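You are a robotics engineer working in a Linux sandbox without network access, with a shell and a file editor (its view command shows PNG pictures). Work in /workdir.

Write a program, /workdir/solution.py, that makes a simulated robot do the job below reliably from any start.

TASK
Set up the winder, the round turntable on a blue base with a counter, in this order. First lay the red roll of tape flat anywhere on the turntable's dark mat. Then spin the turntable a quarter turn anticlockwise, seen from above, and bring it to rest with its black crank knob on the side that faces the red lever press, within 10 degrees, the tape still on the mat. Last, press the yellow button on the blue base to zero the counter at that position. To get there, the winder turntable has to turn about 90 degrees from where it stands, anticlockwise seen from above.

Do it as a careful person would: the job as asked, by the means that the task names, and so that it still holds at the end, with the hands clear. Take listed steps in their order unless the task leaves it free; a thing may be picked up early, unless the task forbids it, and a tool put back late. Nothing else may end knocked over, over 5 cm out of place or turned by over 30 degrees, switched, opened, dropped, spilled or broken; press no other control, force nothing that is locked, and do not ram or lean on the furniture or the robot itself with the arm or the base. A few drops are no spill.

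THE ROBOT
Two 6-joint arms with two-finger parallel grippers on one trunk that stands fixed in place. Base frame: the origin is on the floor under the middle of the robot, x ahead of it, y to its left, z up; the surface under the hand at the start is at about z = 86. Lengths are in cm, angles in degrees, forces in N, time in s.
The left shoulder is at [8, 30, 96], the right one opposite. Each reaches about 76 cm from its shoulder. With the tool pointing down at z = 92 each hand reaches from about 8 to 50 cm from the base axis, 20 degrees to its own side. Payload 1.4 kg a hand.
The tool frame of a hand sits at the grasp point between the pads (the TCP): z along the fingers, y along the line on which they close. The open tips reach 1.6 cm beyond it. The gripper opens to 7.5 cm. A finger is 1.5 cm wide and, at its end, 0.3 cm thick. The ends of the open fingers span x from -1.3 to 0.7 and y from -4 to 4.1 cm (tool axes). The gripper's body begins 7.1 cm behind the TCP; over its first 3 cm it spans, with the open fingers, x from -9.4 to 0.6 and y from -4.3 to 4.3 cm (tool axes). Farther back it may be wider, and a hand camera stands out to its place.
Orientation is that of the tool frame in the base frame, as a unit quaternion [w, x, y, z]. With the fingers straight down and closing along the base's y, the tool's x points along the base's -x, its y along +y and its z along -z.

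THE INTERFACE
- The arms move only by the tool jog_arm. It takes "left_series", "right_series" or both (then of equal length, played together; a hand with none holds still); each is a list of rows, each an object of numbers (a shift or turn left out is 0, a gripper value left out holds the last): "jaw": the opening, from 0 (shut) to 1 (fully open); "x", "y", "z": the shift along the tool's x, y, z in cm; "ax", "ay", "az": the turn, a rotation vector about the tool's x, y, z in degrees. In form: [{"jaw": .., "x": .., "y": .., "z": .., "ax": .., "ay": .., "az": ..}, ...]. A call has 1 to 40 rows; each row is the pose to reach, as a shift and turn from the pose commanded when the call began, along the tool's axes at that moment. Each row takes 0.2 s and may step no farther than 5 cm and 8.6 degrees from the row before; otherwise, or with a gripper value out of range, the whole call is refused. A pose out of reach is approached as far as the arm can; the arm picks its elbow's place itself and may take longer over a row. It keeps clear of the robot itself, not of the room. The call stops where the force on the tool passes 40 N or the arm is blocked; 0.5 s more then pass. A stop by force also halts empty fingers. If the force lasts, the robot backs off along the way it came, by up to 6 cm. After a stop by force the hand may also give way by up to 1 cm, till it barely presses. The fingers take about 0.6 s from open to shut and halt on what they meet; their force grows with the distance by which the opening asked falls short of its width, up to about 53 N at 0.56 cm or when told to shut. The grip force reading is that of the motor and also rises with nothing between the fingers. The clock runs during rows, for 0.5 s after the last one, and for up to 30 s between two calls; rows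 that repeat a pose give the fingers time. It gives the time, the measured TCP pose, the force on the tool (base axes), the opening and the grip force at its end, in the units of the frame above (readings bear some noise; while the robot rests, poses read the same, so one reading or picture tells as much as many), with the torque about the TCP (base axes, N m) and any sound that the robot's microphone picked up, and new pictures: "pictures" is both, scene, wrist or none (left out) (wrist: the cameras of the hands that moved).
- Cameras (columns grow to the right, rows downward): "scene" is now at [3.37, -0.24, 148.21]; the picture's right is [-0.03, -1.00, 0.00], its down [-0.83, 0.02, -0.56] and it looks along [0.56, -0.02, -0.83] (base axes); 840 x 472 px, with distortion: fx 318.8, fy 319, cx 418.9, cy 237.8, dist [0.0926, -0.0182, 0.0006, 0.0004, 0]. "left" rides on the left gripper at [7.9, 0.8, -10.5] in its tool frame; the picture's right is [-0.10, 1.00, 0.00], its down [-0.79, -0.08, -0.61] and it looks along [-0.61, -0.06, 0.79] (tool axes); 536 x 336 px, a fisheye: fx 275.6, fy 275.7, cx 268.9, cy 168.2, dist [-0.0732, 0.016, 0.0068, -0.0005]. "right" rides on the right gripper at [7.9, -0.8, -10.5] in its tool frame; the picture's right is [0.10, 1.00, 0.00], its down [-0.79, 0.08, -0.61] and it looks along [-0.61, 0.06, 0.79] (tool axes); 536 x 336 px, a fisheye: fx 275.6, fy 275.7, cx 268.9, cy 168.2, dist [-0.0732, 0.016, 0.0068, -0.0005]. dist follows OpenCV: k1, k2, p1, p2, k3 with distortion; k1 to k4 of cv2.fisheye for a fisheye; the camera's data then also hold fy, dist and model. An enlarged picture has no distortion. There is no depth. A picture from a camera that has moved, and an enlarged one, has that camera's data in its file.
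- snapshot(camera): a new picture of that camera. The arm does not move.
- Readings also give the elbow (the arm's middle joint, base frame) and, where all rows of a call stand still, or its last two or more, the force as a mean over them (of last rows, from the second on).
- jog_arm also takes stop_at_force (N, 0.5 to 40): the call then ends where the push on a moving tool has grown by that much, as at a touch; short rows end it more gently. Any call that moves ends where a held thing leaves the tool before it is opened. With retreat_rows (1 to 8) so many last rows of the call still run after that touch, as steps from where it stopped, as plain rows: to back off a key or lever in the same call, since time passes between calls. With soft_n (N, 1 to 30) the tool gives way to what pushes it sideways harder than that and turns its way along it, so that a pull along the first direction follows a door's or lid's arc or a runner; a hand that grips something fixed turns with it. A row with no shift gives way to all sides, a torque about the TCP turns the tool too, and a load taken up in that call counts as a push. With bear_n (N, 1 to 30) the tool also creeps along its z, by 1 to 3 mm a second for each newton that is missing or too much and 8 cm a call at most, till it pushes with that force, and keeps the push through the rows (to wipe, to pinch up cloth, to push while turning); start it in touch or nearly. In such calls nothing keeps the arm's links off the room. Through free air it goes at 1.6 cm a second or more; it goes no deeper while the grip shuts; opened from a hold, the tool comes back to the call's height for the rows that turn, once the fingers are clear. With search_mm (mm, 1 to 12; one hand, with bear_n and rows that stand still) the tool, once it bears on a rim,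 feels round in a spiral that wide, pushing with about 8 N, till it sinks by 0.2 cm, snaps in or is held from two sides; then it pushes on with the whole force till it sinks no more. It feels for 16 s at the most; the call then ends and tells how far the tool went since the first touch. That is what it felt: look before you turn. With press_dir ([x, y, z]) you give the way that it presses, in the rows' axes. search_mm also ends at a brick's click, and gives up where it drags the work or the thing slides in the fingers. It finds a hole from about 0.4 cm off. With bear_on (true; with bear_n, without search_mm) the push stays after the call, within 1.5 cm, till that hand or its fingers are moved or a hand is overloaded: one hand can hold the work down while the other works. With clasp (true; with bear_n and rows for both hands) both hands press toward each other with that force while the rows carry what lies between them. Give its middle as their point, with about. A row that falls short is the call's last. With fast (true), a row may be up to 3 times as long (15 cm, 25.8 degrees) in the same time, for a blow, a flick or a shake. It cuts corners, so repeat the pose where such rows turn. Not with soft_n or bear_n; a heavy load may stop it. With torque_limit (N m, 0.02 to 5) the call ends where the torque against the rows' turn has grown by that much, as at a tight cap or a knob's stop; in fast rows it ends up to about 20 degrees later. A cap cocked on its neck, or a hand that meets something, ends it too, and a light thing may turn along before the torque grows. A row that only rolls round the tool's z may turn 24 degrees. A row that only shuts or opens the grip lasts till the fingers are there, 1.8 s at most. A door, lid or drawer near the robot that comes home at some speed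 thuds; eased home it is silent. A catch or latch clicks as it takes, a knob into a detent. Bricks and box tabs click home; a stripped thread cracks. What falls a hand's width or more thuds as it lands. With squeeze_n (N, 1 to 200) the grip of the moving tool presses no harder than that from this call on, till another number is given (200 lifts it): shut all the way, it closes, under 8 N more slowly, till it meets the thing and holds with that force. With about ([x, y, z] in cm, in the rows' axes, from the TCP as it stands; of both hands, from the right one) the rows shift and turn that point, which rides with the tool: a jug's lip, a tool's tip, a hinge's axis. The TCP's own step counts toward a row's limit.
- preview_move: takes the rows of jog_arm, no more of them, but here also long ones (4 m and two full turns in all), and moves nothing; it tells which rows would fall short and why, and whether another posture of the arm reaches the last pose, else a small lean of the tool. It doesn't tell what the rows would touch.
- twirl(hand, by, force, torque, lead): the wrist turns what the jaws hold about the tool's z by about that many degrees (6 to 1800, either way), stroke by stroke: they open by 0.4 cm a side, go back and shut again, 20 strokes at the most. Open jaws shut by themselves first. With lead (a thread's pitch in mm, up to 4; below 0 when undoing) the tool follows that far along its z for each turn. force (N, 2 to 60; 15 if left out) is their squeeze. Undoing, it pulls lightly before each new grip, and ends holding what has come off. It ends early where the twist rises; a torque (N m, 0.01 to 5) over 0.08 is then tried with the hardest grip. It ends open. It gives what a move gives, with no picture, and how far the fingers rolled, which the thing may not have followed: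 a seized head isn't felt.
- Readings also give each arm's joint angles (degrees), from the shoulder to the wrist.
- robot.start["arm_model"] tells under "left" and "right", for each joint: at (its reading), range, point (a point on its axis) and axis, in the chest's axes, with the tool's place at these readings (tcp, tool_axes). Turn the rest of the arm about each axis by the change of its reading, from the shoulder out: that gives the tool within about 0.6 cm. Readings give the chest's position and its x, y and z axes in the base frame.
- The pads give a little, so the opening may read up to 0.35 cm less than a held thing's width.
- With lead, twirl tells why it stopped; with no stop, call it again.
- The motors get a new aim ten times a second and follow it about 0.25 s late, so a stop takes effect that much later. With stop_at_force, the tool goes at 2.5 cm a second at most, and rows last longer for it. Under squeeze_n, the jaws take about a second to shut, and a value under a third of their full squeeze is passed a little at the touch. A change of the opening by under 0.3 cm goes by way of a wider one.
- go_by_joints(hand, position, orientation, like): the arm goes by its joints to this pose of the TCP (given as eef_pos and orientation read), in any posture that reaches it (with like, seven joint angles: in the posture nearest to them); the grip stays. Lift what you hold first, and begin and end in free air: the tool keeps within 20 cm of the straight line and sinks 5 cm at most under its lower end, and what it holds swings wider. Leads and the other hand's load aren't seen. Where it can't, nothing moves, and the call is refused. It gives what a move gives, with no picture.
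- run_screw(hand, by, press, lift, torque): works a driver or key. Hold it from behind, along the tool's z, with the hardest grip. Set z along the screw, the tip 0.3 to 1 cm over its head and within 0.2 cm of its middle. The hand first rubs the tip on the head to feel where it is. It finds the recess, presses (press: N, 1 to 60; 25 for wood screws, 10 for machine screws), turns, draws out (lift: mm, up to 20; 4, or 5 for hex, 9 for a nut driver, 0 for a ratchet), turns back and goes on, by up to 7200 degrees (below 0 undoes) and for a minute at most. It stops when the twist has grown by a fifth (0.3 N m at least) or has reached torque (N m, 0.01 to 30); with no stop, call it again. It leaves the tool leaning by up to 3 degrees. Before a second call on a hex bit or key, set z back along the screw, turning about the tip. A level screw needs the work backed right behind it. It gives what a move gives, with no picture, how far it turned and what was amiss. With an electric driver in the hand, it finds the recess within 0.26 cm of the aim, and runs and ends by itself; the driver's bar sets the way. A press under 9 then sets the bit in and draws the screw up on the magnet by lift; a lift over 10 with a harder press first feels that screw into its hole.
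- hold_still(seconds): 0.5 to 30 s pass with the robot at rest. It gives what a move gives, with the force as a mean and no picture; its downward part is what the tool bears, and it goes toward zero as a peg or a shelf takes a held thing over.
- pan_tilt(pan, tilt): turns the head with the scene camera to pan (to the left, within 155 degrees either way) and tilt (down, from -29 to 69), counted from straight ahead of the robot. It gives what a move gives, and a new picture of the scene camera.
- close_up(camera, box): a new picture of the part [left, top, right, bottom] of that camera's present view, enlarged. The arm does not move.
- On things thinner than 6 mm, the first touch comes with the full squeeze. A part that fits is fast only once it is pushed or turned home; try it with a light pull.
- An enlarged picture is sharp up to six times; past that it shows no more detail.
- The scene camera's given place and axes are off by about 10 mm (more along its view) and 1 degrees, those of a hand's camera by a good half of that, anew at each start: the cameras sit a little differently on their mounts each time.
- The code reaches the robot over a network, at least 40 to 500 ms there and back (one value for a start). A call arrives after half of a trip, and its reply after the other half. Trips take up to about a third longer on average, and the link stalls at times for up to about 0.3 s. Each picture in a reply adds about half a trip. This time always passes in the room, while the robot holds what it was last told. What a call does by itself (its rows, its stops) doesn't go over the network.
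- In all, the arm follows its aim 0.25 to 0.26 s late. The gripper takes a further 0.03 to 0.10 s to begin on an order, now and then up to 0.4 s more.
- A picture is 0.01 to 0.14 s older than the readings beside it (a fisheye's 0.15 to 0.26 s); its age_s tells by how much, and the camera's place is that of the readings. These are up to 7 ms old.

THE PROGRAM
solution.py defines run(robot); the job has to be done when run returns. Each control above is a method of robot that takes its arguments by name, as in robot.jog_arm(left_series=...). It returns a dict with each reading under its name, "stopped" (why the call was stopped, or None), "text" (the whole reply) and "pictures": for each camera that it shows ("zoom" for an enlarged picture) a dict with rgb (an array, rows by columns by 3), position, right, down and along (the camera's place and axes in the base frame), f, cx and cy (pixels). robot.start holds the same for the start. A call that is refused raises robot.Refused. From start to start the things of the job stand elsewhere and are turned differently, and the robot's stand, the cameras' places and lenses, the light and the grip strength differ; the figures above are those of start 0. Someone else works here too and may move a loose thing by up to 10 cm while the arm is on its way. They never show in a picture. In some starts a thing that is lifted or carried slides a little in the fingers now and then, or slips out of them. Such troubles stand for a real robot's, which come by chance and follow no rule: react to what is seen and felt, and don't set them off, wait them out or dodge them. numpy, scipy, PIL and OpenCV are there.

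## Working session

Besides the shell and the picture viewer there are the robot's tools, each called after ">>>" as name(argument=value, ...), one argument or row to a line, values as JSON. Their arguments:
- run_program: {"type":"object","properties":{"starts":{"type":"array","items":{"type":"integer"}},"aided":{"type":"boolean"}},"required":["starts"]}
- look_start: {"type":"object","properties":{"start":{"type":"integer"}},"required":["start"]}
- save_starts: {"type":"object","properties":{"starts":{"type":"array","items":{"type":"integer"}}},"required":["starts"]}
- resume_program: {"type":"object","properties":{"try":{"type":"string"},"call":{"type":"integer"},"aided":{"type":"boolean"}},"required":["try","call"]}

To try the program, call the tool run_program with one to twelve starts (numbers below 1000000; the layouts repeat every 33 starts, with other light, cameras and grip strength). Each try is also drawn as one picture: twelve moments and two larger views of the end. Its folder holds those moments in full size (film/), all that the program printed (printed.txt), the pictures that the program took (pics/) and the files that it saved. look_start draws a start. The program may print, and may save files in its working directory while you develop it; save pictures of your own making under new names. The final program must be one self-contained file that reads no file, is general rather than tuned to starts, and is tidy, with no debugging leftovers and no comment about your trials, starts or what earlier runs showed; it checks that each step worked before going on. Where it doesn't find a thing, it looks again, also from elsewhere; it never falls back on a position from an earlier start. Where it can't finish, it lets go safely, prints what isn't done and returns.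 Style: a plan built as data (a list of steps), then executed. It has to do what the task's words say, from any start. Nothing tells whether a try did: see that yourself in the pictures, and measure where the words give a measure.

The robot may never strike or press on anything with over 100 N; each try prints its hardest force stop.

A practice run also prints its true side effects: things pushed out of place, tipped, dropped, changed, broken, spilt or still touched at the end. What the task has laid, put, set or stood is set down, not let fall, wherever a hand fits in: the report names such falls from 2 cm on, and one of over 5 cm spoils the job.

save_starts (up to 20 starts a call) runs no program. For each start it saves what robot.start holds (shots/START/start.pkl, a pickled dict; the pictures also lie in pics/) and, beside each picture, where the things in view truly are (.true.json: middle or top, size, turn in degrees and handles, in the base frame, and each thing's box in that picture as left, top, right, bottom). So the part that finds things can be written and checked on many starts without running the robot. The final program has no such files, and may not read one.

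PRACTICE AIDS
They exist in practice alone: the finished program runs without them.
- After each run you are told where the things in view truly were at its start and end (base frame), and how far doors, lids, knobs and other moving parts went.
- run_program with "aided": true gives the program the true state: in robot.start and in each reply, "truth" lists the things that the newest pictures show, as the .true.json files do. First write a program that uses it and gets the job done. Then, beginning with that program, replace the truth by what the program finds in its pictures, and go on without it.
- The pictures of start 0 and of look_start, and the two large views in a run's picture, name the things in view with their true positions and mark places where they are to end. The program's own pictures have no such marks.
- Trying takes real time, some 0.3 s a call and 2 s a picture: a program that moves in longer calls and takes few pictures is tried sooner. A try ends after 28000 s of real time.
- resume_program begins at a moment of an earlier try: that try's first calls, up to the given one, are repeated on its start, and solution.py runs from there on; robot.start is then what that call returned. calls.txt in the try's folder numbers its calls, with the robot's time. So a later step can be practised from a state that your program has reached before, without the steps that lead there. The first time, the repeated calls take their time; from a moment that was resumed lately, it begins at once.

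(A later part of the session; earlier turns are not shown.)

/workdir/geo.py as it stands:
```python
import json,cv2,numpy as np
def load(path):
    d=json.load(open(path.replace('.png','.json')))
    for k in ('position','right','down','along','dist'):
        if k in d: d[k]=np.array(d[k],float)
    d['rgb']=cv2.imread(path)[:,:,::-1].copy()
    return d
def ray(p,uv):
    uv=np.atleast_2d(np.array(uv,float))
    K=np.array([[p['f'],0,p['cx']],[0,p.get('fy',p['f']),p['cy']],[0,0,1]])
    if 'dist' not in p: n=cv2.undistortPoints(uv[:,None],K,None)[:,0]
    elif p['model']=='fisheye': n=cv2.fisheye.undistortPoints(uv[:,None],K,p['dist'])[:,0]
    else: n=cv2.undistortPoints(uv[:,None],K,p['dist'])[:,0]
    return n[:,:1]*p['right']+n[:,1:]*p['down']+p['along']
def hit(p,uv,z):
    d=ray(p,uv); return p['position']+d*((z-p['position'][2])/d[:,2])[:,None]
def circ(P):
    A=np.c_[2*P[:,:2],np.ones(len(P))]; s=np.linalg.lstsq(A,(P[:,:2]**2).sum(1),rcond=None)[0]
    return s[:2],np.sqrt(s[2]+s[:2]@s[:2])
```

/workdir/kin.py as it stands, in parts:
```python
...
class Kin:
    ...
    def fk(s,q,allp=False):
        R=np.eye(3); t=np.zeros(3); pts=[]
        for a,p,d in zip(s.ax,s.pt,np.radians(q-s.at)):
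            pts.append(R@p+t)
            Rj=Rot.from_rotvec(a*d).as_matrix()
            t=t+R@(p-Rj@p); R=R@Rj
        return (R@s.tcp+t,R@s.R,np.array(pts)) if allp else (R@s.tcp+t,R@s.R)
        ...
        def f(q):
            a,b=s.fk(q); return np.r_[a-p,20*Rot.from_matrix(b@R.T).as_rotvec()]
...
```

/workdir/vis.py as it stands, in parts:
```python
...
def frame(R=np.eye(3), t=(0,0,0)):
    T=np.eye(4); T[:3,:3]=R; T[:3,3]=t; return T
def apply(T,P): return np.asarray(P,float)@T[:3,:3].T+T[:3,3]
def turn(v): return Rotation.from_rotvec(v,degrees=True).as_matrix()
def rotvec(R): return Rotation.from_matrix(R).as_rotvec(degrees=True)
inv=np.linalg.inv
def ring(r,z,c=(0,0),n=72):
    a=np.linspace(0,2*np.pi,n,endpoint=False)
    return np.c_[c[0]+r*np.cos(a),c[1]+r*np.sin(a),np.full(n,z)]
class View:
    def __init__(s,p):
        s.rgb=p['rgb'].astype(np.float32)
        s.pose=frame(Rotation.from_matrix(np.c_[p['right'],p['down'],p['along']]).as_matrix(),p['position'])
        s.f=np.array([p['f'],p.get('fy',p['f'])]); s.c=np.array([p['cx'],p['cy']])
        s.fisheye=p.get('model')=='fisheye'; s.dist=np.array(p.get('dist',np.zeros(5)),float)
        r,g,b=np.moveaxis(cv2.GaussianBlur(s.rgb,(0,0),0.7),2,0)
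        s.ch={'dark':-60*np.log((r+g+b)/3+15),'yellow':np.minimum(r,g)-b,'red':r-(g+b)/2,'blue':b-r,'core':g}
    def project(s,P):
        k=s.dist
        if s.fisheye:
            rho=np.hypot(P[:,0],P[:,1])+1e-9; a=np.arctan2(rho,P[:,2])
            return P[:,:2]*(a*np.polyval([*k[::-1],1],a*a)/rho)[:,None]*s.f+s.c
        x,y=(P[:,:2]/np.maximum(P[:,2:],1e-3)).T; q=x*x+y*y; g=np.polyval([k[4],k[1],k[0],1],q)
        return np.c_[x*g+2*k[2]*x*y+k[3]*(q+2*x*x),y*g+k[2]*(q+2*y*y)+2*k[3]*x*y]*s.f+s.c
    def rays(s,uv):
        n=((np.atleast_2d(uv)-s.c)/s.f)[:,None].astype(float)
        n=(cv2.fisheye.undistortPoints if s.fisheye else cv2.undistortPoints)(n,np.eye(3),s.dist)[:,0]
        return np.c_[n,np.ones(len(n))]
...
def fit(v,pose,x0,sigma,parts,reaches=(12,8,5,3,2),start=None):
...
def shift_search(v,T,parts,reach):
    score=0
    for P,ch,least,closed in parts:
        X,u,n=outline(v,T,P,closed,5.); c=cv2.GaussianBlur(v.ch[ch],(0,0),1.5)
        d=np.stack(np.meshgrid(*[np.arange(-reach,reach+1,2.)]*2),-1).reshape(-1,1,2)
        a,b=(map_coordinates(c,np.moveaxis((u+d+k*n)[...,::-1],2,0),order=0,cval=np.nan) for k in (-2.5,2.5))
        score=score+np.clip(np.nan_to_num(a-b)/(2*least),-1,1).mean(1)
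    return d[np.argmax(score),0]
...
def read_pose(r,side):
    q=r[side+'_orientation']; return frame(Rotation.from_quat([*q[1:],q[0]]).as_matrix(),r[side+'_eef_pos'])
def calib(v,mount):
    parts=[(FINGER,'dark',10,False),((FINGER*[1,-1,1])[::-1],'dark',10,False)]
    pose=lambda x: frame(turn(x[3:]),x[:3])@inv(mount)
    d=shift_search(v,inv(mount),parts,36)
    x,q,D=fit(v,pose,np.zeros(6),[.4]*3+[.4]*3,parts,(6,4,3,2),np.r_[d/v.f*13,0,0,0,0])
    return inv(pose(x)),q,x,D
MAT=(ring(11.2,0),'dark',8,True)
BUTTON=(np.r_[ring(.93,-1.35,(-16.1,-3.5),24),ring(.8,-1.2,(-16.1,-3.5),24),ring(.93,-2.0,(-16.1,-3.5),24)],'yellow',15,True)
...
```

```bash
cd /workdir; cat > t3.py <<'E'
# bundle adjustment on natural features: checks the lens and gives camera poses independent of the winder model
from vis import *
from kin import Kin
import pickle,sys,itertools
from scipy.sparse import lil_matrix
np.set_printoptions(precision=2,suppress=True,linewidth=170)
for run,x0 in (('004_start0',[-1,.35,1.7,2.7,-4.2,-1.3]),('004_start2',[-1,-.2,.6,.3,-.4,-.5]),('004_start7',[-.8,.8,-.2,1.1,1.7,.8])):
    log=pickle.load(open(f'runs/{run}/log.pkl','rb')); V=[];C=[];F=[];Hs=[]
    sift=cv2.SIFT_create(contrastThreshold=0.015,enable_precise_upscale=True)
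    for name,k,r in log:
        if name!='jog_arm' or not r['pictures'] or (k['pictures']=='wrist' and len(V)): continue
        side='left' if 'left_series' in k else 'right'
        v=View(r['pictures'][side]); H=read_pose(r,side)
        if not V: mount=calib(v,inv(H)@v.pose)[0]
        V.append(v); Hs.append(H); C.append(frame(turn(x0[3:])@H[:3,:3],H[:3,3]+x0[:3])@mount)
        kp,de=sift.detectAndCompute(cv2.cvtColor(v.rgb.astype(np.uint8),cv2.COLOR_RGB2GRAY),None); F.append((np.array([p.pt for p in kp]),de))
    M=[]
    for i,j in itertools.combinations(range(len(V)),2):
        if np.linalg.norm(C[i][:3,3]-C[j][:3,3])<2: continue
        m=[a for a,b in cv2.BFMatcher().knnMatch(F[i][1],F[j][1],k=2) if a.distance<.7*b.distance]
        a=F[i][0][[x.queryIdx for x in m]]; b=F[j][0][[x.trainIdx for x in m]]
        keep=(np.linalg.norm(a-b,axis=1)>3)&(np.linalg.norm(a-V[0].c,axis=1)<270)&(np.linalg.norm(b-V[0].c,axis=1)<270)
        if keep.sum()>5: M.append((i,j,a[keep],b[keep]))
    f0=V[0].f.copy(); c0=V[0].c.copy()
    def cams(p): return [frame(turn(p[6*i+6:6*i+9])@c[:3,:3],c[:3,3]+p[6*i+3:6*i+6]) for i,c in enumerate(C)]
    def epi(p):
        V[0].f=f0*(1+p[0]/100); V[0].c=c0+p[1:3]; T=cams(p); out=[]
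        for i,j,a,b in M:
            a=V[0].rays(a)@T[i][:3,:3].T; b=V[0].rays(b)@T[j][:3,:3].T; a/=np.linalg.norm(a,axis=1)[:,None]; b/=np.linalg.norm(b,axis=1)[:,None]
            t=T[j][:3,3]-T[i][:3,3]; na=np.cross(t,a); nb=np.cross(t,b)
            out.append(275*(na*b).sum(1)/np.sqrt((na**2).sum(1)+(nb**2).sum(1)))
        return np.concatenate(out)
    p=np.zeros(3+6*len(V))
    for sc in (4,1.5,.5):
        p=least_squares(lambda p:np.r_[epi(p),p[3:]*.5,p[1:3]*.1],p,loss='cauchy',f_scale=sc,max_nfev=25).x
    e=epi(p); print(run,len(e),'med',np.median(abs(e)),'f%,c',p[:3]); print(p[3:].reshape(-1,6))
E
python3 t3.py
```

```text
004_start0 3466 med 0.13157436270799863 f%,c [3741.58   -0.06   -0.01]
[[ -1.99   3.77  -7.85   4.25 -23.09  11.82]
 [  1.08  -0.49 -10.37   4.27 -22.7   -0.98]
 [  1.75  -0.43  -7.13   0.57  -8.34  -0.18]
 [  1.61   0.83  -8.38  -1.17  -2.84   1.31]
 [ -1.45  -1.12  -2.    -0.27  -3.21  -0.34]
 [ -0.8   -5.51  -1.05  -1.55   2.02  -6.35]
 [ -0.13   4.36  -0.86  -2.72   1.3    7.12]
 [ -0.14  -0.09  -0.77  -4.64   0.96   0.05]
 [ -0.38   4.55  -0.88  -3.72  11.15   6.54]
 [ -3.79  -0.12   3.    -1.2    1.83   2.92]
 [ -0.9    0.34   0.83   1.53  -7.66  -1.76]
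 [  3.1    0.4  -12.43   3.9  -22.76   0.06]
 [  1.03  -0.44 -10.43   3.76 -22.16  -0.68]]
004_start2 3272 med 0.002809032964753656 f%,c [392880.86      0.01      0.01]
[[ -0.1    6.29  -2.82   0.03 -20.29  16.95]
 [ -0.1    0.28  -7.72   0.12 -19.3    2.82]
 [  0.14  -0.71  -4.5   -0.03  -5.18  -1.21]
 [ -0.18   0.94  -6.18   0.02  -0.     0.12]
 [ -0.06   0.04  -0.3   -0.07  -0.    -0.69]
 [  0.12  -4.93   0.41  -0.08   5.97  -6.12]
 [ -0.01   5.48   0.38  -0.03   5.84   5.68]
 [ -0.01  10.09   0.15  -0.09   5.94 -14.69]
 [ -0.06   5.9   -0.04  -0.02  16.1    5.44]
 [ -0.15   1.57   4.68  -0.02   5.6    1.6 ]
 [  0.17  -0.44   3.41  -0.03  -5.43  -0.75]
 [  0.13  -0.5   -8.45   0.07 -16.48   0.17]
 [  0.12  -0.46  -8.07   0.04 -17.5    0.05]]
004_start7 4888 med 0.03341483243881971 f%,c [32315.43     0.      -0.01]
[[ -0.16   0.02  -0.51  -0.26 -22.95 -41.66]
 [ -0.45  -0.56  -6.98  -1.09 -23.05  -6.73]
 [  0.1    0.79  -3.72  -0.05  -8.63   1.33]
 [ -0.18  -1.71  -6.41  -0.52  -1.19  -0.79]
 [ -2.1   -3.48  -0.31  -0.7   -1.34  -4.06]
 [-11.85  -1.31   2.92   0.9    3.43  -9.39]
 [  0.41   0.54   0.63   1.13   2.89   2.07]
 [  3.24   4.16   0.58   0.55   2.83 -18.18]
 [ -0.74  -1.73   0.87   0.8   15.23  -0.79]
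 [ -0.68  -1.06   5.19   1.35   3.08  -0.34]
 [  1.81   1.52   3.65  -0.25  -8.2    3.15]
 [  0.71   2.21  -6.48  -0.34 -19.05   1.53]
 [  0.85   2.11  -6.5   -0.31 -19.07   1.53]]
```

```bash
cd /workdir; sed -i 's/out.append(275\*/out.append(V[0].f[0]*/; s/np.r_\[epi(p),p\[3:\]\*.5,p\[1:3\]\*.1\]/np.r_[epi(p),p[3:]*.5,p[:3]*.2]/' t3.py; time python3 t3.py
```

```text
004_start0 3466 med 1.314442639246491 f%,c [-0.19 11.13 -2.04]
[[-0.58 -0.96 -0.44 -0.41 -0.28  0.13]
 [ 0.02  0.39 -0.62  0.56 -0.3  -0.84]
 [-0.12  0.25 -0.35  0.54 -0.32  0.01]
 [-0.03  0.54  0.15  0.1  -0.14 -0.07]
 [ 0.42 -0.08 -0.27  0.25 -0.02  0.02]
 [ 0.44  0.19  0.3   0.36  0.9   0.56]
 [-0.21 -0.2   0.32 -0.49  0.21  0.35]
 [-0.46 -0.72  0.42 -0.82  0.68  0.12]
 [-0.27 -0.07  0.6  -0.6   0.26  0.01]
 [ 0.2  -0.73  2.55 -0.54  3.99  2.33]
 [ 0.48  0.29  1.34 -0.21  1.49  0.17]
 [ 0.04  0.08 -0.85  1.08 -1.02 -0.39]
 [ 0.06  0.32 -0.58  0.63 -0.25 -0.76]]
004_start2 3272 med 1.0190020846169692 f%,c [ 0.29 -0.96 -4.58]
[[ 0.27 -0.27  0.25 -0.11  0.27  0.09]
 [-0.12  0.18  0.01 -0.36 -0.53 -0.4 ]
 [-0.07  0.02 -0.17 -0.17 -0.18 -0.22]
 [-0.14  0.27 -0.15 -0.08 -0.5   0.21]
 [ 0.06  0.02 -0.05  0.26  0.03  0.03]
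 [ 0.08  0.    0.02  0.26  0.27  0.19]
 [-0.01  0.25 -0.06  0.2   0.3   0.3 ]
 [-0.17 -0.3   0.23  0.09  0.46  0.08]
 [ 0.16 -0.42  0.11  0.34  0.48  0.41]
 [ 0.12 -0.08  0.13  0.26  0.33  0.09]
 [ 0.05 -0.04 -0.01  0.1   0.06 -0.24]
 [-0.1   0.16 -0.21 -0.26 -0.64 -0.25]
 [-0.12  0.16 -0.08 -0.37 -0.61 -0.34]]
004_start7 4888 med 0.8009029182481995 f%,c [-0.24  1.04 -0.12]
[[ 5.25 -0.09 -2.13 -2.07 -0.6  -3.61]
 [-0.25  0.27  0.28  0.99  0.25  0.25]
 [ 0.14  0.07  0.19  0.32 -0.09  0.33]
 [-0.21 -0.12 -0.06 -0.02 -0.03 -0.12]
 [ 0.11 -0.25  0.06 -0.17  0.2  -0.05]
 [ 0.2  -0.17  0.02 -0.55  0.32  0.01]
 [-0.14 -0.13  0.   -0.14  0.28 -0.13]
 [-0.08  0.1  -0.29 -0.07 -0.36 -0.04]
 [-0.14 -0.35 -0.22 -0.46  0.43 -0.27]
 [ 0.16 -0.01  0.02 -0.11  0.49  0.01]
 [ 0.07  0.21  0.13  0.15 -0.22  0.3 ]
 [-0.03  0.24  0.09  0.84 -0.21  0.14]
 [-0.03  0.24  0.19  0.61 -0.56  0.15]]
real	3m2.130s
user	3m23.502s
sys	0m0.616s
```

```bash
cd /workdir; cat > t4.py <<'E'
from vis import *
import pickle,json
from geo import load
np.set_printoptions(precision=2,suppress=True,linewidth=170)
def meas(p,W):
    v=View(p); v.ch['dark']=-.6*cv2.GaussianBlur(v.rgb.mean(2),(0,0),.7); T0=inv(v.pose)@W; out=[]
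    d=shift_search(v,T0,[MAT,BUTTON],int(v.f[0]/12)); w=np.degrees([-d[1]/v.f[1],d[0]/v.f[0],0])*.9
    def pose(x): return frame(turn(x[:3]))@T0@np.diag([x[3]/11.2,x[4]/11.2,1,1])
    x,q,D=fit(v,pose,[0,0,0,11.2,11.2],[2,2,.5,1,1],[MAT],(8,4,3,2,2),start=np.r_[w,11.2,11.2])
    T=frame(turn(x[:3]))@T0
    b,qb,_=fit(v,lambda b:T@frame(t=[b[0],b[1],0]),[0,0],[2,2],[BUTTON],(4,3,2))
    return np.r_[x[3:],q,b,qb]
R=[]
for s in range(40):
    st=pickle.load(open(f'shots/{s}/start.pkl','rb'))
    W=frame(t=[t for t in json.load(open(f'shots/{s}/pics/000_scene.true.json'))['things'] if t['name']=='winder mat'][0]['top'])
    R.append(meas(st['pictures']['scene'],W))
R=np.array(R); k=R[:,2]>.7; print(k.sum(),np.median(R[k],0),R[k].mean(0),R[k].std(0))
print(meas(load('runs/003_start0/pics/001_zoom.png'),frame(t=[77,-17,91.3])))
E
python3 t4.py
```

```text
40 [11.04 10.95  0.97  0.33 -0.07  1.  ] [11.07 10.96  0.97  0.32 -0.06  1.  ] [0.15 0.14 0.01 0.22 0.12 0.  ]
[11.14 11.21  0.96  0.08 -0.37  0.66]
```

```bash
cd /workdir; sed -i "s|'dark':-60\*np.log((r+g+b)/3+15)|'dark':-(r+g+b)/5|" vis.py; cat > t5.py <<'E'
from vis import *
import pickle
np.set_printoptions(precision=2,suppress=True,linewidth=170)
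def model(g):
    wall,br,bt,bb,bx=g; c=(bx,-3.5)
    return [(np.r_[ring(11,0),ring(11,-wall)],'dark',8,True),(np.r_[ring(br,bt-.12,c,24),ring(br-.12,bt,c,24),ring(br,bb,c,24)],'yellow',15,True)]
g=np.array([.15,.9,-1.2,-1.75,-16.1]); data=[]
for run,x0 in (('004_start0',[-.6,.35,1.7,2.7,-4.2,-1.3]),('004_start2',[-.5,-.2,.5,.3,-.4,-.5]),('004_start7',[-.3,.6,-.4,1.1,1.7,1.2])):
    log=pickle.load(open(f'runs/{run}/log.pkl','rb')); mount=None
    W=frame(t=[t for t in log[0][2]['truth'] if t['name']=='winder mat'][0]['top'])
    for name,k,r in log:
        if name!='jog_arm' or not r['pictures'] or k['pictures']=='wrist': continue
        side='left' if 'left_series' in k else 'right'
        v=View(r['pictures'][side]); H=read_pose(r,side)
        if mount is None: mount=calib(v,inv(H)@v.pose)[0]
        pose=lambda x,H=H,mount=mount,W=W: inv(frame(turn(x[3:])@H[:3,:3],H[:3,3]+x[:3])@mount)@W
        x,q,D=fit(v,pose,np.zeros(6),[2]*3+[5]*3,model(g),start=x0)
        if q[0]>.6 and D[1][3].mean()>.9: data.append([v,pose,x])
def cost(g,show=False):
    c=0
    for d in data:
        v,pose,x=d; x,q,D=fit(v,pose,np.zeros(6),[2]*3+[5]*3,model(g),(3,2),start=x); d[2]=x
        for X,e,n,ok in D: r=((v.project(apply(pose(x),X))-e)*n).sum(1)[ok]; c+=np.mean(np.log1p((r/.5)**2))
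        if show: print(x,np.array(q))
    return c/len(data)
best=cost(g); print(len(data),best)
for step in (.1,.1,.05,.05,.025):
    for i in range(4):
        for sg in (1,-1):
            while True:
                h=g.copy(); h[i]+=sg*step*(.4 if i==1 else 1); c=cost(h)
                if c<best and h[0]>=0: best,g=c,h
                else: break
    print(g,best)
cost(g,True)
E
time python3 t5.py
```

```text
24 0.5494775236946443
[  0.15   0.9   -1.2   -1.75 -16.1 ] 0.5494775236946443
[  0.15   0.9   -1.2   -1.75 -16.1 ] 0.5494775236946443
[  0.2    0.9   -1.25  -1.75 -16.1 ] 0.4643129038918569
[  0.2    0.92  -1.25  -1.75 -16.1 ] 0.4331596834364355
[  0.2    0.92  -1.25  -1.75 -16.1 ] 0.4331596834364355
[-0.52  0.38  0.84  2.42 -4.79 -1.83] [0.83 1.  ]
[-0.75  0.37  1.35  2.91 -4.61 -1.18] [0.92 1.  ]
[-0.78  0.3   1.69  2.8  -4.74 -0.9 ] [0.88 1.  ]
[-0.67  0.27  1.34  2.78 -4.78 -1.36] [0.78 1.  ]
[-0.55  0.41  1.12  2.47 -5.12 -1.82] [0.86 1.  ]
[-0.55  0.4   0.89  2.44 -4.8  -1.83] [0.83 1.  ]
[-0.01 -0.18 -0.04  0.28 -1.14 -0.3 ] [0.73 1.  ]
[-0.55 -0.15  0.16  0.07 -0.65 -0.63] [0.87 1.  ]
[-0.4  -0.09  0.17  0.37 -0.51 -0.64] [0.89 1.  ]
[-0.47  0.1   0.09  0.47 -0.46 -0.21] [0.89 1.  ]
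[-0.43 -0.04  0.13  0.36 -0.45 -0.49] [0.86 1.  ]
[-0.37 -0.19  0.13  0.44 -0.67 -0.49] [0.82 1.  ]
[-0.45 -0.22  0.09  0.29 -0.77 -0.68] [0.66 1.  ]
[-0.45 -0.11  0.36  0.18 -0.74 -0.58] [0.81 1.  ]
[-0.41 -0.08  0.37  0.05 -0.79 -0.75] [0.81 1.  ]
[-0.74  0.92 -0.63  1.86  1.77  1.72] [0.76 1.  ]
[-0.2   0.55 -0.61  1.31  1.34  1.89] [0.86 1.  ]
[-0.26  0.27 -0.66  0.87  1.67  1.51] [0.9 1. ]
[-0.2   0.41 -0.7   0.54  1.94  1.39] [0.82 1.  ]
[-0.31  0.52 -0.92  1.04  0.98  1.73] [0.92 1.  ]
[-0.18  0.45 -0.87  1.06  1.88  1.55] [0.84 1.  ]
[-0.15  0.74 -0.64  1.38  1.41  1.48] [0.68 0.81]
[-0.45  0.77 -0.76  1.72  1.21  1.74] [0.79 1.  ]
[-0.44  0.74 -0.54  1.54  0.92  1.71] [0.78 1.  ]
real	0m9.095s
user	0m8.809s
sys	0m0.417s
```

```bash
cd /workdir; cat > t6.py <<'E'
from vis import *
from kin import Kin
import pickle
np.set_printoptions(precision=2,suppress=True,linewidth=170)
c=(-16.1,-3.5)
M=[(np.r_[ring(11,0),ring(11,-.2)],'dark',8,True),(np.r_[ring(.92,-1.37,c,24),ring(.8,-1.25,c,24),ring(.92,-1.75,c,24)],'yellow',15,True)]
for run,x0 in (('004_start0',[-.6,.35,1.4,2.7,-4.6,-1.3]),('004_start2',[-.5,-.2,.1,.3,-.4,-.5]),('004_start7',[-.3,.6,-.6,1.1,1.7,1.5])):
    log=pickle.load(open(f'runs/{run}/log.pkl','rb')); mount=None; D=[]
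    W=frame(t=[t for t in log[0][2]['truth'] if t['name']=='winder mat'][0]['top'])
    for name,k,r in log:
        if name!='jog_arm' or not r['pictures'] or k['pictures']=='wrist': continue
        side='left' if 'left_series' in k else 'right'
        v=View(r['pictures'][side]); H=read_pose(r,side)
        if mount is None: mount=calib(v,inv(H)@v.pose)[0]
        true=lambda x: frame(turn(x[3:])@H[:3,:3],H[:3,3]+x[:3])
        x,q,_=fit(v,lambda x:inv(true(x)@mount)@W,np.zeros(6),[2]*3+[5]*3,M,start=x0)
        if q[0]>.6 and q[1]>.5: D.append((H,true(x),np.array(r[side+'_joint angles'])[[0,1,3,4,5,6]]))
    K=Kin(log[0][2],side)
    def joints(p,H,q):
        a,A=K.fk(q); b,B=K.fk(q+p); return frame(B@A.T@H[:3,:3],H[:3,3]+b-a)
    def wrist(w): return lambda p,H,q: frame(t=p[:3])@H@frame(t=w)@frame(turn(p[3:]))@frame(t=-np.array(w))
    for nm,m in (('joints',joints),('wrist22',wrist([-4.4,0,-22])),('wrist16',wrist([-4.4,0,-16])),('tcp',wrist([0,0,0]))):
        def res(p): return np.array([np.r_[(U:=m(p,H,q))[:3,3]-T[:3,3],.3*rotvec(U[:3,:3]@T[:3,:3].T)] for H,T,q in D])
        p=least_squares(lambda p:res(p).ravel(),np.zeros(6)+.01).x
        print(run,len(D),nm,p,'rms',np.sqrt((res(p)**2).mean(0))/[1,1,1,.3,.3,.3])
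E
python3 t6.py
```

```text
004_start0 8 joints [ 0.2  -5.41  6.68 -6.04 -0.28  2.23] rms [0.29 0.13 0.31 0.1  0.5  0.15]
004_start0 8 wrist22 [-2.28 -0.33  0.33 -0.33 -5.08  1.88] rms [0.07 0.2  0.09 0.61 0.26 0.19]
004_start0 8 wrist16 [-1.93 -0.21  0.66 -0.33 -5.18  1.88] rms [0.04 0.18 0.08 0.62 0.21 0.19]
004_start0 8 tcp [-0.69  0.31  1.29 -0.32 -5.19  1.88] rms [0.14 0.11 0.3  0.62 0.2  0.19]
004_start2 9 joints [ 0.07 -1.62  2.43 -1.16  0.35  0.53] rms [0.17 0.08 0.14 0.16 0.42 0.17]
004_start2 9 wrist22 [-0.64 -0.1   0.04  0.29 -0.69  0.47] rms [0.14 0.09 0.14 0.13 0.19 0.17]
004_start2 9 wrist16 [-0.59 -0.11  0.08  0.3  -0.7   0.47] rms [0.14 0.09 0.13 0.13 0.18 0.17]
004_start2 9 tcp [-0.4  -0.1   0.16  0.3  -0.73  0.47] rms [0.15 0.09 0.12 0.13 0.18 0.17]
004_start7 11 joints [ 0.05  1.   -1.25  2.49  1.34  1.14] rms [0.11 0.19 0.09 0.2  0.31 0.18]
004_start7 11 wrist22 [ 0.02 -0.15 -0.35 -1.3   1.93 -1.03] rms [0.17 0.2  0.09 0.23 0.33 0.17]
004_start7 11 wrist16 [-0.05  0.04 -0.48 -1.31  1.93 -1.03] rms [0.17 0.2  0.09 0.22 0.33 0.17]
004_start7 11 tcp [-0.35  0.53 -0.72 -1.34  1.91 -1.02] rms [0.18 0.22 0.12 0.22 0.33 0.18]
```

```bash
cd /workdir; cat > main.py <<'E'
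"""Set up the winder: lay the red tape on the mat, turn the table a quarter turn, zero the counter.

The scene camera finds the things and checks each step. The hand's camera measures the fingers
against the thing just before they touch it, because the arm's readings are not exact enough.
Lengths are in cm, angles in degrees, and poses are 4 x 4 matrices.
"""
from collections import Counter, namedtuple
from itertools import product

import cv2
import numpy as np
from numpy.linalg import inv, norm
from scipy.ndimage import map_coordinates
from scipy.spatial.transform import Rotation

# The winder, in its own frame: origin in the middle of the mat, z up, the counter towards -x.
BENCH_Z = 86.0
MAT_HEIGHT = 5.3
MAT_RADIUS = 11.0
RIM_RADIUS, RIM_Z = 14.3, -0.2
SPINDLE_RADIUS, SPINDLE_TOP = 1.1, 7.7
KNOB_ORBIT, KNOB_RADIUS, KNOB_TOP = 13.2, 0.9, 4.9
BUTTON = np.array([-16.1, -3.5, -1.25])
COUNTER_BOX = np.array([[-18.5, -6.2, -5.3], [-9.0, 6.2, -1.2]])
QUARTER_TURN = 90.0
TURN_TOLERANCE = 4.0

TAPE_RADIUS, TAPE_CORE, TAPE_HEIGHT = 3.1, 2.02, 1.9

# The arm, and points of the hand in the tool frame.
ARM_BASE = {"left": np.array([6.0, 30.0, 96.0]), "right": np.array([6.0, -30.0, 96.0])}
SHOULDER_OFFSET, ARM_LENGTH, WRIST_LINK = 2.0, 51.6, 7.4
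WRIST = np.array([-4.4, 0.0, -16.6])
TIP = np.array([0.6, 0.0, 1.58])
FULL_OPENING = 7.5
# The hand leans forward to reach; its camera then hangs below it and limits the lean.
LOW_LEAN, HIGH_LEAN = 46, 68
UP = np.array([0.0, 0.0, 1.0])


class Setback(Exception):
    """A step did not go as planned and has to be tried again."""


# ---------------------------------------------------------------- geometry

def turn(vector):
    return Rotation.from_rotvec(vector, degrees=True).as_matrix()


def turn_vector(matrix):
    return Rotation.from_matrix(matrix[:3, :3]).as_rotvec(degrees=True)


def frame(position=(0, 0, 0), axes=np.eye(3)):
    pose = np.eye(4)
    pose[:3, :3], pose[:3, 3] = axes, position
    return pose


def offset(six):
    """The pose given by a shift and a rotation vector."""
    return frame(six[:3], turn(six[3:6]))


def carry(pose, points):
    return np.asarray(points, float) @ pose[:3, :3].T + pose[:3, 3]


def polar(radius, angle, z=0.0):
    return np.array([radius * np.cos(np.radians(angle)), radius * np.sin(np.radians(angle)), z])


def bearing(vector):
    return np.degrees(np.arctan2(vector[1], vector[0]))


def wrap(angle):
    return (angle + 180.0) % 360.0 - 180.0


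def ring(radius, z, count=48):
    return np.array([polar(radius, angle, z) for angle in np.arange(count) * 360.0 / count])


def tool_pose(place, heading, lean, point=TIP):
    """The pose that puts a point of the hand at a place, the fingers leaning from down towards heading."""
    axes = turn(heading * UP) @ turn([0.0, 180.0 - lean, 0.0])
    return frame(place - axes @ point, axes)


def drawn_back(pose, back, up):
    return frame(polar(-back, bearing(pose[:3, 2]), up)) @ pose


# ---------------------------------------------------------------- pictures

# An outline that shows in one colour channel, higher inside than outside by at least `contrast`.
# Solid shapes are given by points whose hull is seen, the others by the line itself.
Shape = namedtuple("Shape", "points channel contrast solid")

MAT = Shape(np.r_[ring(MAT_RADIUS, 0.0, 72), ring(MAT_RADIUS, RIM_Z, 72)], "dark", 8, True)
BUTTON_CAP = Shape(np.r_[ring(0.8, 0.0), ring(0.92, -0.12), ring(0.92, -0.5)] + BUTTON, "yellow", 15, True)
KNOB = Shape(np.r_[ring(KNOB_RADIUS, 1.0), ring(KNOB_RADIUS, KNOB_TOP - 0.3), ring(0.6, KNOB_TOP)]
             + [KNOB_ORBIT, 0, 0], "dark", 4, True)
TAPE_ROLL = Shape(np.r_[ring(TAPE_RADIUS, TAPE_HEIGHT / 2), ring(TAPE_RADIUS, -TAPE_HEIGHT / 2)], "red", 12, True)
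TAPE_HOLE = Shape(ring(TAPE_CORE, TAPE_HEIGHT / 2), "not red", 10, True)
FINGER_EDGE = np.array([(-2.55, 0, -1.15), (-1.97, 0, -0.18), (-1.53, 0, 0.45), (-0.48, 0, 1.56), (0.5, 0, 1.57),
                        (0.6, 0.3, 1.55), (0.6, 0.46, 0.63), (0.6, 0.76, -1.05), (0.6, 1.32, -2.46),
                        (0.6, 1.81, -3.62)])


class View:
    """A picture with its camera. `seen` always means the pose of a thing in the camera's frame."""

    def __init__(self, picture):
        axes = Rotation.from_matrix(np.c_[picture["right"], picture["down"], picture["along"]]).as_matrix()
        self.pose = frame(picture["position"], axes)
        self.focal = np.array([picture["f"], picture.get("fy", picture["f"])])
        self.centre = np.array([picture["cx"], picture["cy"]])
        self.fisheye = picture.get("model") == "fisheye"
        self.distortion = np.array(picture.get("dist", np.zeros(5)), float)
        r, g, b = np.moveaxis(cv2.GaussianBlur(picture["rgb"].astype(np.float32), (0, 0), 0.7), 2, 0)
        red = r - (g + b) / 2
        self.channels = {"dark": -(r + g + b) / 5, "yellow": np.minimum(r, g) - b, "red": red, "not red": -red}
        self.red_mask = (r > 1.6 * np.maximum(g, b)) & (red > 25)

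    def project(self, points):
        k = self.distortion
        if self.fisheye:
            off_axis = np.hypot(points[:, 0], points[:, 1]) + 1e-9
            angle = np.arctan2(off_axis, points[:, 2])
            flat = points[:, :2] * (angle * np.polyval([*k[::-1], 1], angle ** 2) / off_axis)[:, None]
        else:
            x, y = np.clip(points[:, :2] / np.maximum(points[:, 2:], 1e-3), -1.8, 1.8).T
            q = x * x + y * y
            gain = np.polyval([k[4], k[1], k[0], 1], q)
            flat = np.c_[x * gain + 2 * k[2] * x * y + k[3] * (q + 2 * x * x),
                         y * gain + 2 * k[3] * x * y + k[2] * (q + 2 * y * y)]
        return flat * self.focal + self.centre

    def rays(self, pixels):
        undistort = cv2.fisheye.undistortPoints if self.fisheye else cv2.undistortPoints
        flat = undistort(((pixels - self.centre) / self.focal)[:, None], np.eye(3), self.distortion)[:, 0]
        rays = np.c_[flat, np.ones(len(flat))]
        return rays / norm(rays, axis=1, keepdims=True)

    def sample(self, channel, pixels):
        return map_coordinates(self.channels[channel], [pixels[..., 1], pixels[..., 0]], order=1, cval=np.nan)

    def outline(self, seen, shape):
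        """Evenly spaced points on a shape's outline, with their pixels and outward normals."""
        points = shape.points
        pixels = self.project(carry(seen, points))
        if shape.solid:
            hull = cv2.convexHull(pixels.astype(np.float32), returnPoints=False).ravel()
            points, pixels = points[np.r_[hull, hull[0]]], pixels[np.r_[hull, hull[0]]]
        length = np.r_[0, np.cumsum(norm(np.diff(pixels, axis=0), axis=1))]
        marks = np.linspace(0, length[-1], int(np.clip(length[-1] / 3, 16, 120)) + 1)
        points = np.stack([np.interp(marks, length, column) for column in points.T], axis=1)
        along = np.diff(self.project(carry(seen, points)), axis=0)
        points = (points[1:] + points[:-1]) / 2
        normals = np.c_[along[:, 1], -along[:, 0]] / (norm(along, axis=1, keepdims=True) + 1e-9)
        return points, self.project(carry(seen, points)), normals

    def match(self, seen, shape, shifts=np.zeros((1, 2))):
        """How well the outline lies on an edge (-1 to 1), for each shift of it in the picture."""
        _, pixels, normals = self.outline(seen, shape)
        inside, outside = (self.sample(shape.channel, pixels + shifts[:, None] + side * normals) for side in (-2.5, 2.5))
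        return np.clip(np.nan_to_num(inside - outside) / (2 * shape.contrast), -1, 1).mean(axis=1)

    def best_shift(self, seen, shapes, reach):
        """The score of the best shift in the picture, and the sideways move in space that gives it."""
        shifts = np.array(list(product(np.arange(-reach, reach + 1, 3.0), repeat=2)))
        scores = sum(self.match(seen, shape, shifts) for shape in shapes)
        middle = carry(seen, np.concatenate([shape.points for shape in shapes]).mean(axis=0, keepdims=True))
        ray = self.rays(self.project(middle) + shifts[scores.argmax()])[0]
        return scores.max(), ray * norm(middle) - middle[0]

    def edges(self, seen, shape, reach):
        """The edge nearest to each point of the outline, within `reach` pixels."""
        points, pixels, normals = self.outline(seen, shape)
        steps = np.arange(-reach - 1.5, reach + 1.6, 0.5)
        profile = self.sample(shape.channel, pixels[:, None] + normals[:, None] * steps[:, None])
        drop, steps = np.nan_to_num(profile[:, :-4] - profile[:, 4:]), steps[2:-2]
        peak = 1 + (drop * (1 - 0.4 * (steps / reach) ** 2))[:, 1:-1].argmax(axis=1)
        before, at, after = (drop[np.arange(len(peak)), peak + k] for k in (-1, 0, 1))
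        distance = steps[peak] + np.clip(0.25 * (before - after) / np.minimum(before - 2 * at + after, -1e-6), -0.5, 0.5)
        found = (at > shape.contrast) & ~np.isnan(profile).any(axis=1)
        return points, pixels + normals * distance[:, None], normals, found

    def fit(self, model, shapes, prior, spread, guess=None, reaches=(10, 6, 4, 3, 2)):
        """Adjust the numbers that `model` turns into a seen pose until the outlines lie on edges.

        Gives the numbers and, for each shape, the share of its outline that was confirmed.
        """
        def misses(numbers, points, edges, normals):
            return ((self.project(carry(model(numbers), points)) - edges) * normals).sum(axis=1)

        numbers = np.array(prior if guess is None else guess, float)
        trust = 1 / np.square(spread)
        for reach in reaches:
            parts = [self.edges(model(numbers), shape, reach) for shape in shapes]
            *data, found = (np.concatenate(column) for column in zip(*parts))
            for _ in range(3):
                miss = misses(numbers, *data)
                slopes = np.stack([(misses(numbers + step, *data) - miss) / 1e-3
                                   for step in 1e-3 * np.eye(len(numbers))], axis=1)
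                weighted = slopes.T * found / (1 + (3 * miss / reach) ** 2) / (reach / 2) ** 2
                numbers = numbers - np.linalg.solve(weighted @ slopes + np.diag(trust),
                                                    weighted @ miss + trust * (numbers - prior))
        return numbers, [np.mean(found & (abs(misses(numbers, *data)) < 1.5)) for *data, found in parts]

    def red_patches(self):
        """Where the tape's middle would be, in the camera's frame, if a red patch were the tape."""
        mask = cv2.morphologyEx(self.red_mask.astype(np.uint8), cv2.MORPH_CLOSE, np.ones((3, 3), np.uint8))
        places = []
        for contour in cv2.findContours(mask, cv2.RETR_EXTERNAL, cv2.CHAIN_APPROX_NONE)[0]:
            if cv2.contourArea(contour) < 40:
                continue
            rays = self.rays(cv2.convexHull(contour)[:, 0].astype(float))
            gaps = norm(rays[:, None] - rays, axis=2)
            middle = rays[list(np.unravel_index(gaps.argmax(), gaps.shape))].sum(axis=0)
            places.append(middle / norm(middle) * 2.06 * TAPE_RADIUS / gaps.max())
        return places

    def knob_angle(self, seen):
        """The knob's bearing from the spindle in the winder's frame, or None if it is hidden."""
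        def model(numbers):
            return seen @ frame(axes=turn(numbers[0] * UP))

        def darkness(angle):
            barrel = carry(model([angle]), [(KNOB_ORBIT, 0, z) for z in np.linspace(1.2, KNOB_TOP - 0.5, 6)])
            return np.nan_to_num(self.sample("dark", self.project(barrel)), nan=-150).mean()

        angles = np.arange(0, 360, 2.0)
        best = max(angles, key=lambda angle: self.match(model([angle]), KNOB)[0] + darkness(angle) / 50)
        (angle,), (share,) = self.fit(model, [KNOB], [best], [3.0], reaches=(5, 3, 2))
        return angle if share > 0.4 else None


# ---------------------------------------------------------------- the head

Tape = namedtuple("Tape", "place axis")


class Head:
    """The scene camera. Its mount error is learnt from the winder, which stands level on the bench."""

    GAZES = [(0, 48), (25, 42), (-25, 42), (0, 62)]

    def __init__(self, robot):
        self.robot = robot
        self.correction = np.eye(4)

    def views(self):
        """Pictures of the bench, from one gaze after another."""
        for pan, tilt in self.GAZES:
            yield View(self.robot.pan_tilt(pan=pan, tilt=tilt)["pictures"]["scene"])

    def seen(self, view, pose):
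        return inv(view.pose @ self.correction) @ pose

    def enlarge(self, view, place, radius):
        pixels = view.project(carry(self.seen(view, frame(place)), np.r_[ring(radius, -4), ring(radius, 4)]))
        height, width = view.red_mask.shape
        box = np.clip(np.r_[pixels.min(axis=0), pixels.max(axis=0)], 0, [width, height] * 2)
        if min(box[2:] - box[:2]) < 20:
            return view
        return View(self.robot.close_up(camera="scene", box=[int(side) for side in box])["pictures"]["zoom"])

    def dark_disc(self, view):
        """The place at the mat's height that looks most like a dark disc inside a light ring."""
        places = np.array(list(product(np.arange(35, 105.0), np.arange(-60, 60.0), [BENCH_Z + MAT_HEIGHT])))
        inner, outer = (view.sample("dark", view.project(carry(self.seen(view, np.eye(4)), (
            places[:, None] + ring(radius, 0, 24)).reshape(-1, 3)))) for radius in (9.3, 12.7))
        votes = np.clip(np.nan_to_num(np.log((outer - 5) / (inner - 5))) / 0.4, -1, 1)
        return places[votes.reshape(len(places), -1).mean(axis=1).argmax()]

    def measure_winder(self, view):
        """The winder's pose, the knob's angle and the enlarged picture that shows them, or None."""
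        place = self.dark_disc(view)
        zoom = self.enlarge(view, place, 19.0)

        def winder(numbers):
            return frame([*numbers[6:8], place[2]], turn(numbers[8] * UP))

        def model(numbers):
            return inv(zoom.pose @ offset(numbers)) @ winder(numbers)

        spread = [1.0] * 3 + [1.0] * 3 + [10.0, 10.0, 30.0]
        prior = np.r_[np.zeros(6), place[:2], 0.0]
        guess = np.r_[self.correction[:3, 3], turn_vector(self.correction), prior[6:]]
        guess, _ = zoom.fit(model, [MAT], prior, spread, guess, reaches=(20, 14, 8, 4))
        yaws = np.arange(-180, 180, 1.5)
        caps = np.array([carry(model(np.r_[guess[:8], yaw]), BUTTON) for yaw in yaws])
        yellow = np.nan_to_num(zoom.sample("yellow", zoom.project(caps)))
        prior[8] = guess[8] = yaws[np.convolve(yellow, np.ones(5), "same").argmax()]
        numbers, shares = zoom.fit(model, [MAT, BUTTON_CAP], prior, spread, guess)
        knob = zoom.knob_angle(model(numbers)) if min(shares) > 0.45 else None
        if knob is None:
            return None
        self.correction = offset(numbers)
        return winder(numbers), knob, zoom

    def find_tape(self, view, winder):
        """The red roll wherever it lies, stands or leans, or None."""
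        camera = view.pose @ self.correction
        best_share, best = 0.6, None
        for patch in view.red_patches():
            ray = camera[:3, :3] @ patch / norm(patch)
            for axis in [UP] + [polar(1, angle) for angle in range(0, 180, 30)]:
                rest = TAPE_HEIGHT / 2 if axis is UP else TAPE_RADIUS
                place = camera[:3, 3] + ray * (winder[2, 3] + rest - camera[2, 3]) / ray[2]
                if norm((place - winder[:3, 3])[:2]) > RIM_RADIUS:
                    place = camera[:3, 3] + ray * (BENCH_Z + rest - camera[2, 3]) / ray[2]
                if not 0.7 < norm(place - camera[:3, 3]) / norm(patch) < 1.25:
                    continue
                axes = turn(90 * np.cross(UP, axis if axis @ ray < 0 else -axis))

                def model(numbers):
                    return inv(camera) @ frame(place) @ offset(numbers) @ frame(axes=axes)

                numbers, shares = view.fit(model, [TAPE_ROLL, TAPE_HOLE], np.zeros(6), [3, 3, 1, 8, 8, 8],
                                           reaches=(6, 4, 2))
                if np.mean(shares) > best_share:
                    pose = camera @ model(numbers)
                    best_share, best = np.mean(shares), Tape(pose[:3, 3], pose[:3, 2])
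                if axis is UP and np.mean(shares) > 0.85:
                    break
        return best


# ---------------------------------------------------------------- the hands

class Hand:
    """One arm. Poses are where the hand truly is; `error` says how that differs from the readings."""

    def __init__(self, robot, side):
        self.robot, self.side, self.base = robot, side, ARM_BASE[side]
        self.sign = 1 if side == "left" else -1
        self.error = np.zeros(6)
        self.pressed = 0.0
        self.holding = False
        self.note(robot.start)
        self.stated_mount = inv(self.reading) @ View(robot.start["pictures"][side]).pose
        self.mount = None

    def note(self, reply):
        w, *xyz = reply[self.side + "_orientation"]
        self.reading = frame(reply[self.side + "_eef_pos"], Rotation.from_quat([*xyz, w]).as_matrix())
        self.opening = reply[self.side + "_width"]

    def true(self, reading, error):
        return frame(error[:3]) @ reading @ frame(WRIST, turn(error[3:6])) @ frame(-WRIST)

    def as_read(self, pose):
        return frame(-self.error[:3]) @ pose @ frame(WRIST, turn(-self.error[3:])) @ frame(-WRIST)

    @property
    def pose(self):
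        return self.true(self.reading, self.error)

    def heading_to(self, place):
        return bearing(place - self.base)

    def reaches(self, pose, margin=0.6):
        reading = self.as_read(pose)
        wrist = carry(reading, WRIST) - self.base
        outward = polar(1, bearing(wrist))
        link = outward * (reading[:3, 2] @ outward) + UP * reading[2, 2]
        return norm(wrist - WRIST_LINK * link / norm(link) - SHOULDER_OFFSET * outward) < ARM_LENGTH - margin

    # -- moving

    def jog(self, rows, **options):
        reply = self.robot.jog_arm(**{self.side + "_series": rows}, **options)
        self.note(reply)
        if self.holding and self.opening < 1.6 * TAPE_RADIUS:
            self.holding = False
            raise Setback("the tape slipped out of the fingers")
        if reply["stopped"]:
            self.pressed = 0.0
            raise Setback(f"the {self.side} arm was stopped: {reply['stopped']}")

    def follow(self, path, speed=15.0, press=0.0):
        """Go through the poses in straight lines, aiming `press` cm below them."""
        aims = [frame(-self.pressed * UP) @ self.reading] + [frame(-press * UP) @ self.as_read(pose) for pose in path]
        places = np.array([aim[:3, 3] for aim in aims])
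        turns = np.array([turn_vector(inv(aims[0]) @ aim) for aim in aims])
        seconds = np.maximum(norm(np.diff(places, axis=0), axis=1) / speed, norm(np.diff(turns, axis=0), axis=1) / 25)
        clock = np.r_[0, np.cumsum(seconds + 1e-6)]
        count = int(np.ceil(1.25 * clock[-1] / 0.2)) + 1
        even = np.arange(1, count + 1) / count
        ticks = clock[-1] * (even - 0.25 * np.sin(2 * np.pi * even) / (2 * np.pi))
        steps = [aims[0] @ offset([np.interp(tick, clock, column) for column in np.c_[
            (places - places[0]) @ aims[0][:3, :3], turns].T]) for tick in np.r_[ticks, clock[-1]]]
        origin, self.pressed = aims[0], press
        for first in range(0, len(steps), 40):
            moves = [inv(origin) @ step for step in steps[first:first + 40]]
            self.jog([dict(zip(("x", "y", "z", "ax", "ay", "az"), map(float, np.r_[move[:3, 3], turn_vector(move)])))
                      for move in moves])
            origin = origin @ moves[-1]

    def go(self, pose, tolerance=0.5, speed=15.0):
        """Go to a pose through free air, making up for what the soft joints lag."""
        for _ in range(4):
            self.follow([pose], speed)
            miss = norm(self.pose[:3, 3] - pose[:3, 3])
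            if miss < tolerance:
                return
        if miss > tolerance + 1.0:
            raise Setback(f"the {self.side} hand stays {miss:.1f} cm short of its goal")

    def lower(self, pose):
        """Come down to a pose from above in shrinking steps, so that the lag is steady at the end."""
        for _ in range(6):
            height = self.pose[2, 3] - pose[2, 3]
            if height < 0.9:
                self.follow([pose], speed=3.0)
                return
            self.follow([frame(max(0.6, height - 2.5) * UP) @ pose], speed=5.0)
        raise Setback(f"something is in the way under the {self.side} hand")

    def grip(self, opening, squeeze=20):
        self.holding = False
        self.jog([{"jaw": opening / FULL_OPENING}] * 3, squeeze_n=squeeze)

    def rise(self, height):
        """Lift the fingertips to a height, drawing back as needed to stay within reach."""
        up = height - carry(self.pose, TIP)[2]
        if up > 0:
            poses = [drawn_back(self.pose, back, up) for back in np.arange(0, 12, 0.5)]
            self.go(next((pose for pose in poses if self.reaches(pose, 0.3)), poses[-1]), tolerance=1.0, speed=6.0)

    def park(self, swing=15):
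        self.go(tool_pose(self.base + polar(21, self.sign * swing, 6.0), self.sign * swing, 25), tolerance=1.5)

    # -- seeing

    def look(self):
        view = View(self.robot.snapshot(camera=self.side)["pictures"][self.side])
        self.reading = view.pose @ inv(self.stated_mount)
        return view

    def calibrate(self, view):
        """Find how the camera sits on the hand from the outline of the fingers."""
        edge = FINGER_EDGE + [0, self.opening / 2, 0]
        fingers = [Shape(edge, "dark", 10, False), Shape(edge[::-1] * [1, -1, 1], "dark", 10, False)]
        seen = inv(self.stated_mount)
        _, shift = view.best_shift(seen, fingers, 36)
        numbers, shares = view.fit(lambda six: offset(six) @ seen, fingers, np.zeros(6), [0.4] * 6,
                                   np.r_[shift, 0, 0, 0], reaches=(8, 5, 3, 2))
        if min(shares) > 0.6:
            self.mount = inv(offset(numbers) @ seen)

    def seen(self, pose, error):
        return inv(self.true(self.reading, error) @ self.mount) @ pose

    def sight_winder(self, winder):
        """Correct the hand's pose by a picture of the winder; gives the knob's angle if it shows."""
        view, shapes = self.look(), [MAT, BUTTON_CAP]
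        camera = (self.pose @ self.mount)[:3, :3]
        for sizes in ([0], [0, -1, 1]):
            guesses = []
            for nearer, pitch, roll in product(sizes, repeat=3):
                guess = self.error + np.r_[2.0 * nearer * camera[:, 2], 0.0, 3.0 * pitch, 4.0 * roll]
                score, shift = view.best_shift(self.seen(winder, guess), shapes, 48)
                guesses.append((score, guess - np.r_[camera @ shift, 0, 0, 0]))
            guesses.sort(key=lambda guess: -guess[0])
            fits = [view.fit(lambda six: self.seen(winder, six), shapes, self.error, [2.0] * 3 + [3.0] * 3, guess)
                    for _, guess in guesses[:5]]
            error, shares = max(fits, key=lambda fit: sum(fit[1]))
            if min(shares) > 0.55:
                self.error = error
                return view.knob_angle(self.seen(winder, error))
        raise Setback(f"the {self.side} camera does not show the winder clearly")

    def sight_tape(self, place):
        """Where the tape lies, by a picture that also corrects the hand's height and lean."""
        view, camera = self.look(), self.pose @ self.mount

        def model(numbers):
            return self.seen(frame([*numbers[6:], place[2]]), numbers[:6])

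        fits = []
        for patch in (carry(camera, patch) for patch in view.red_patches()):
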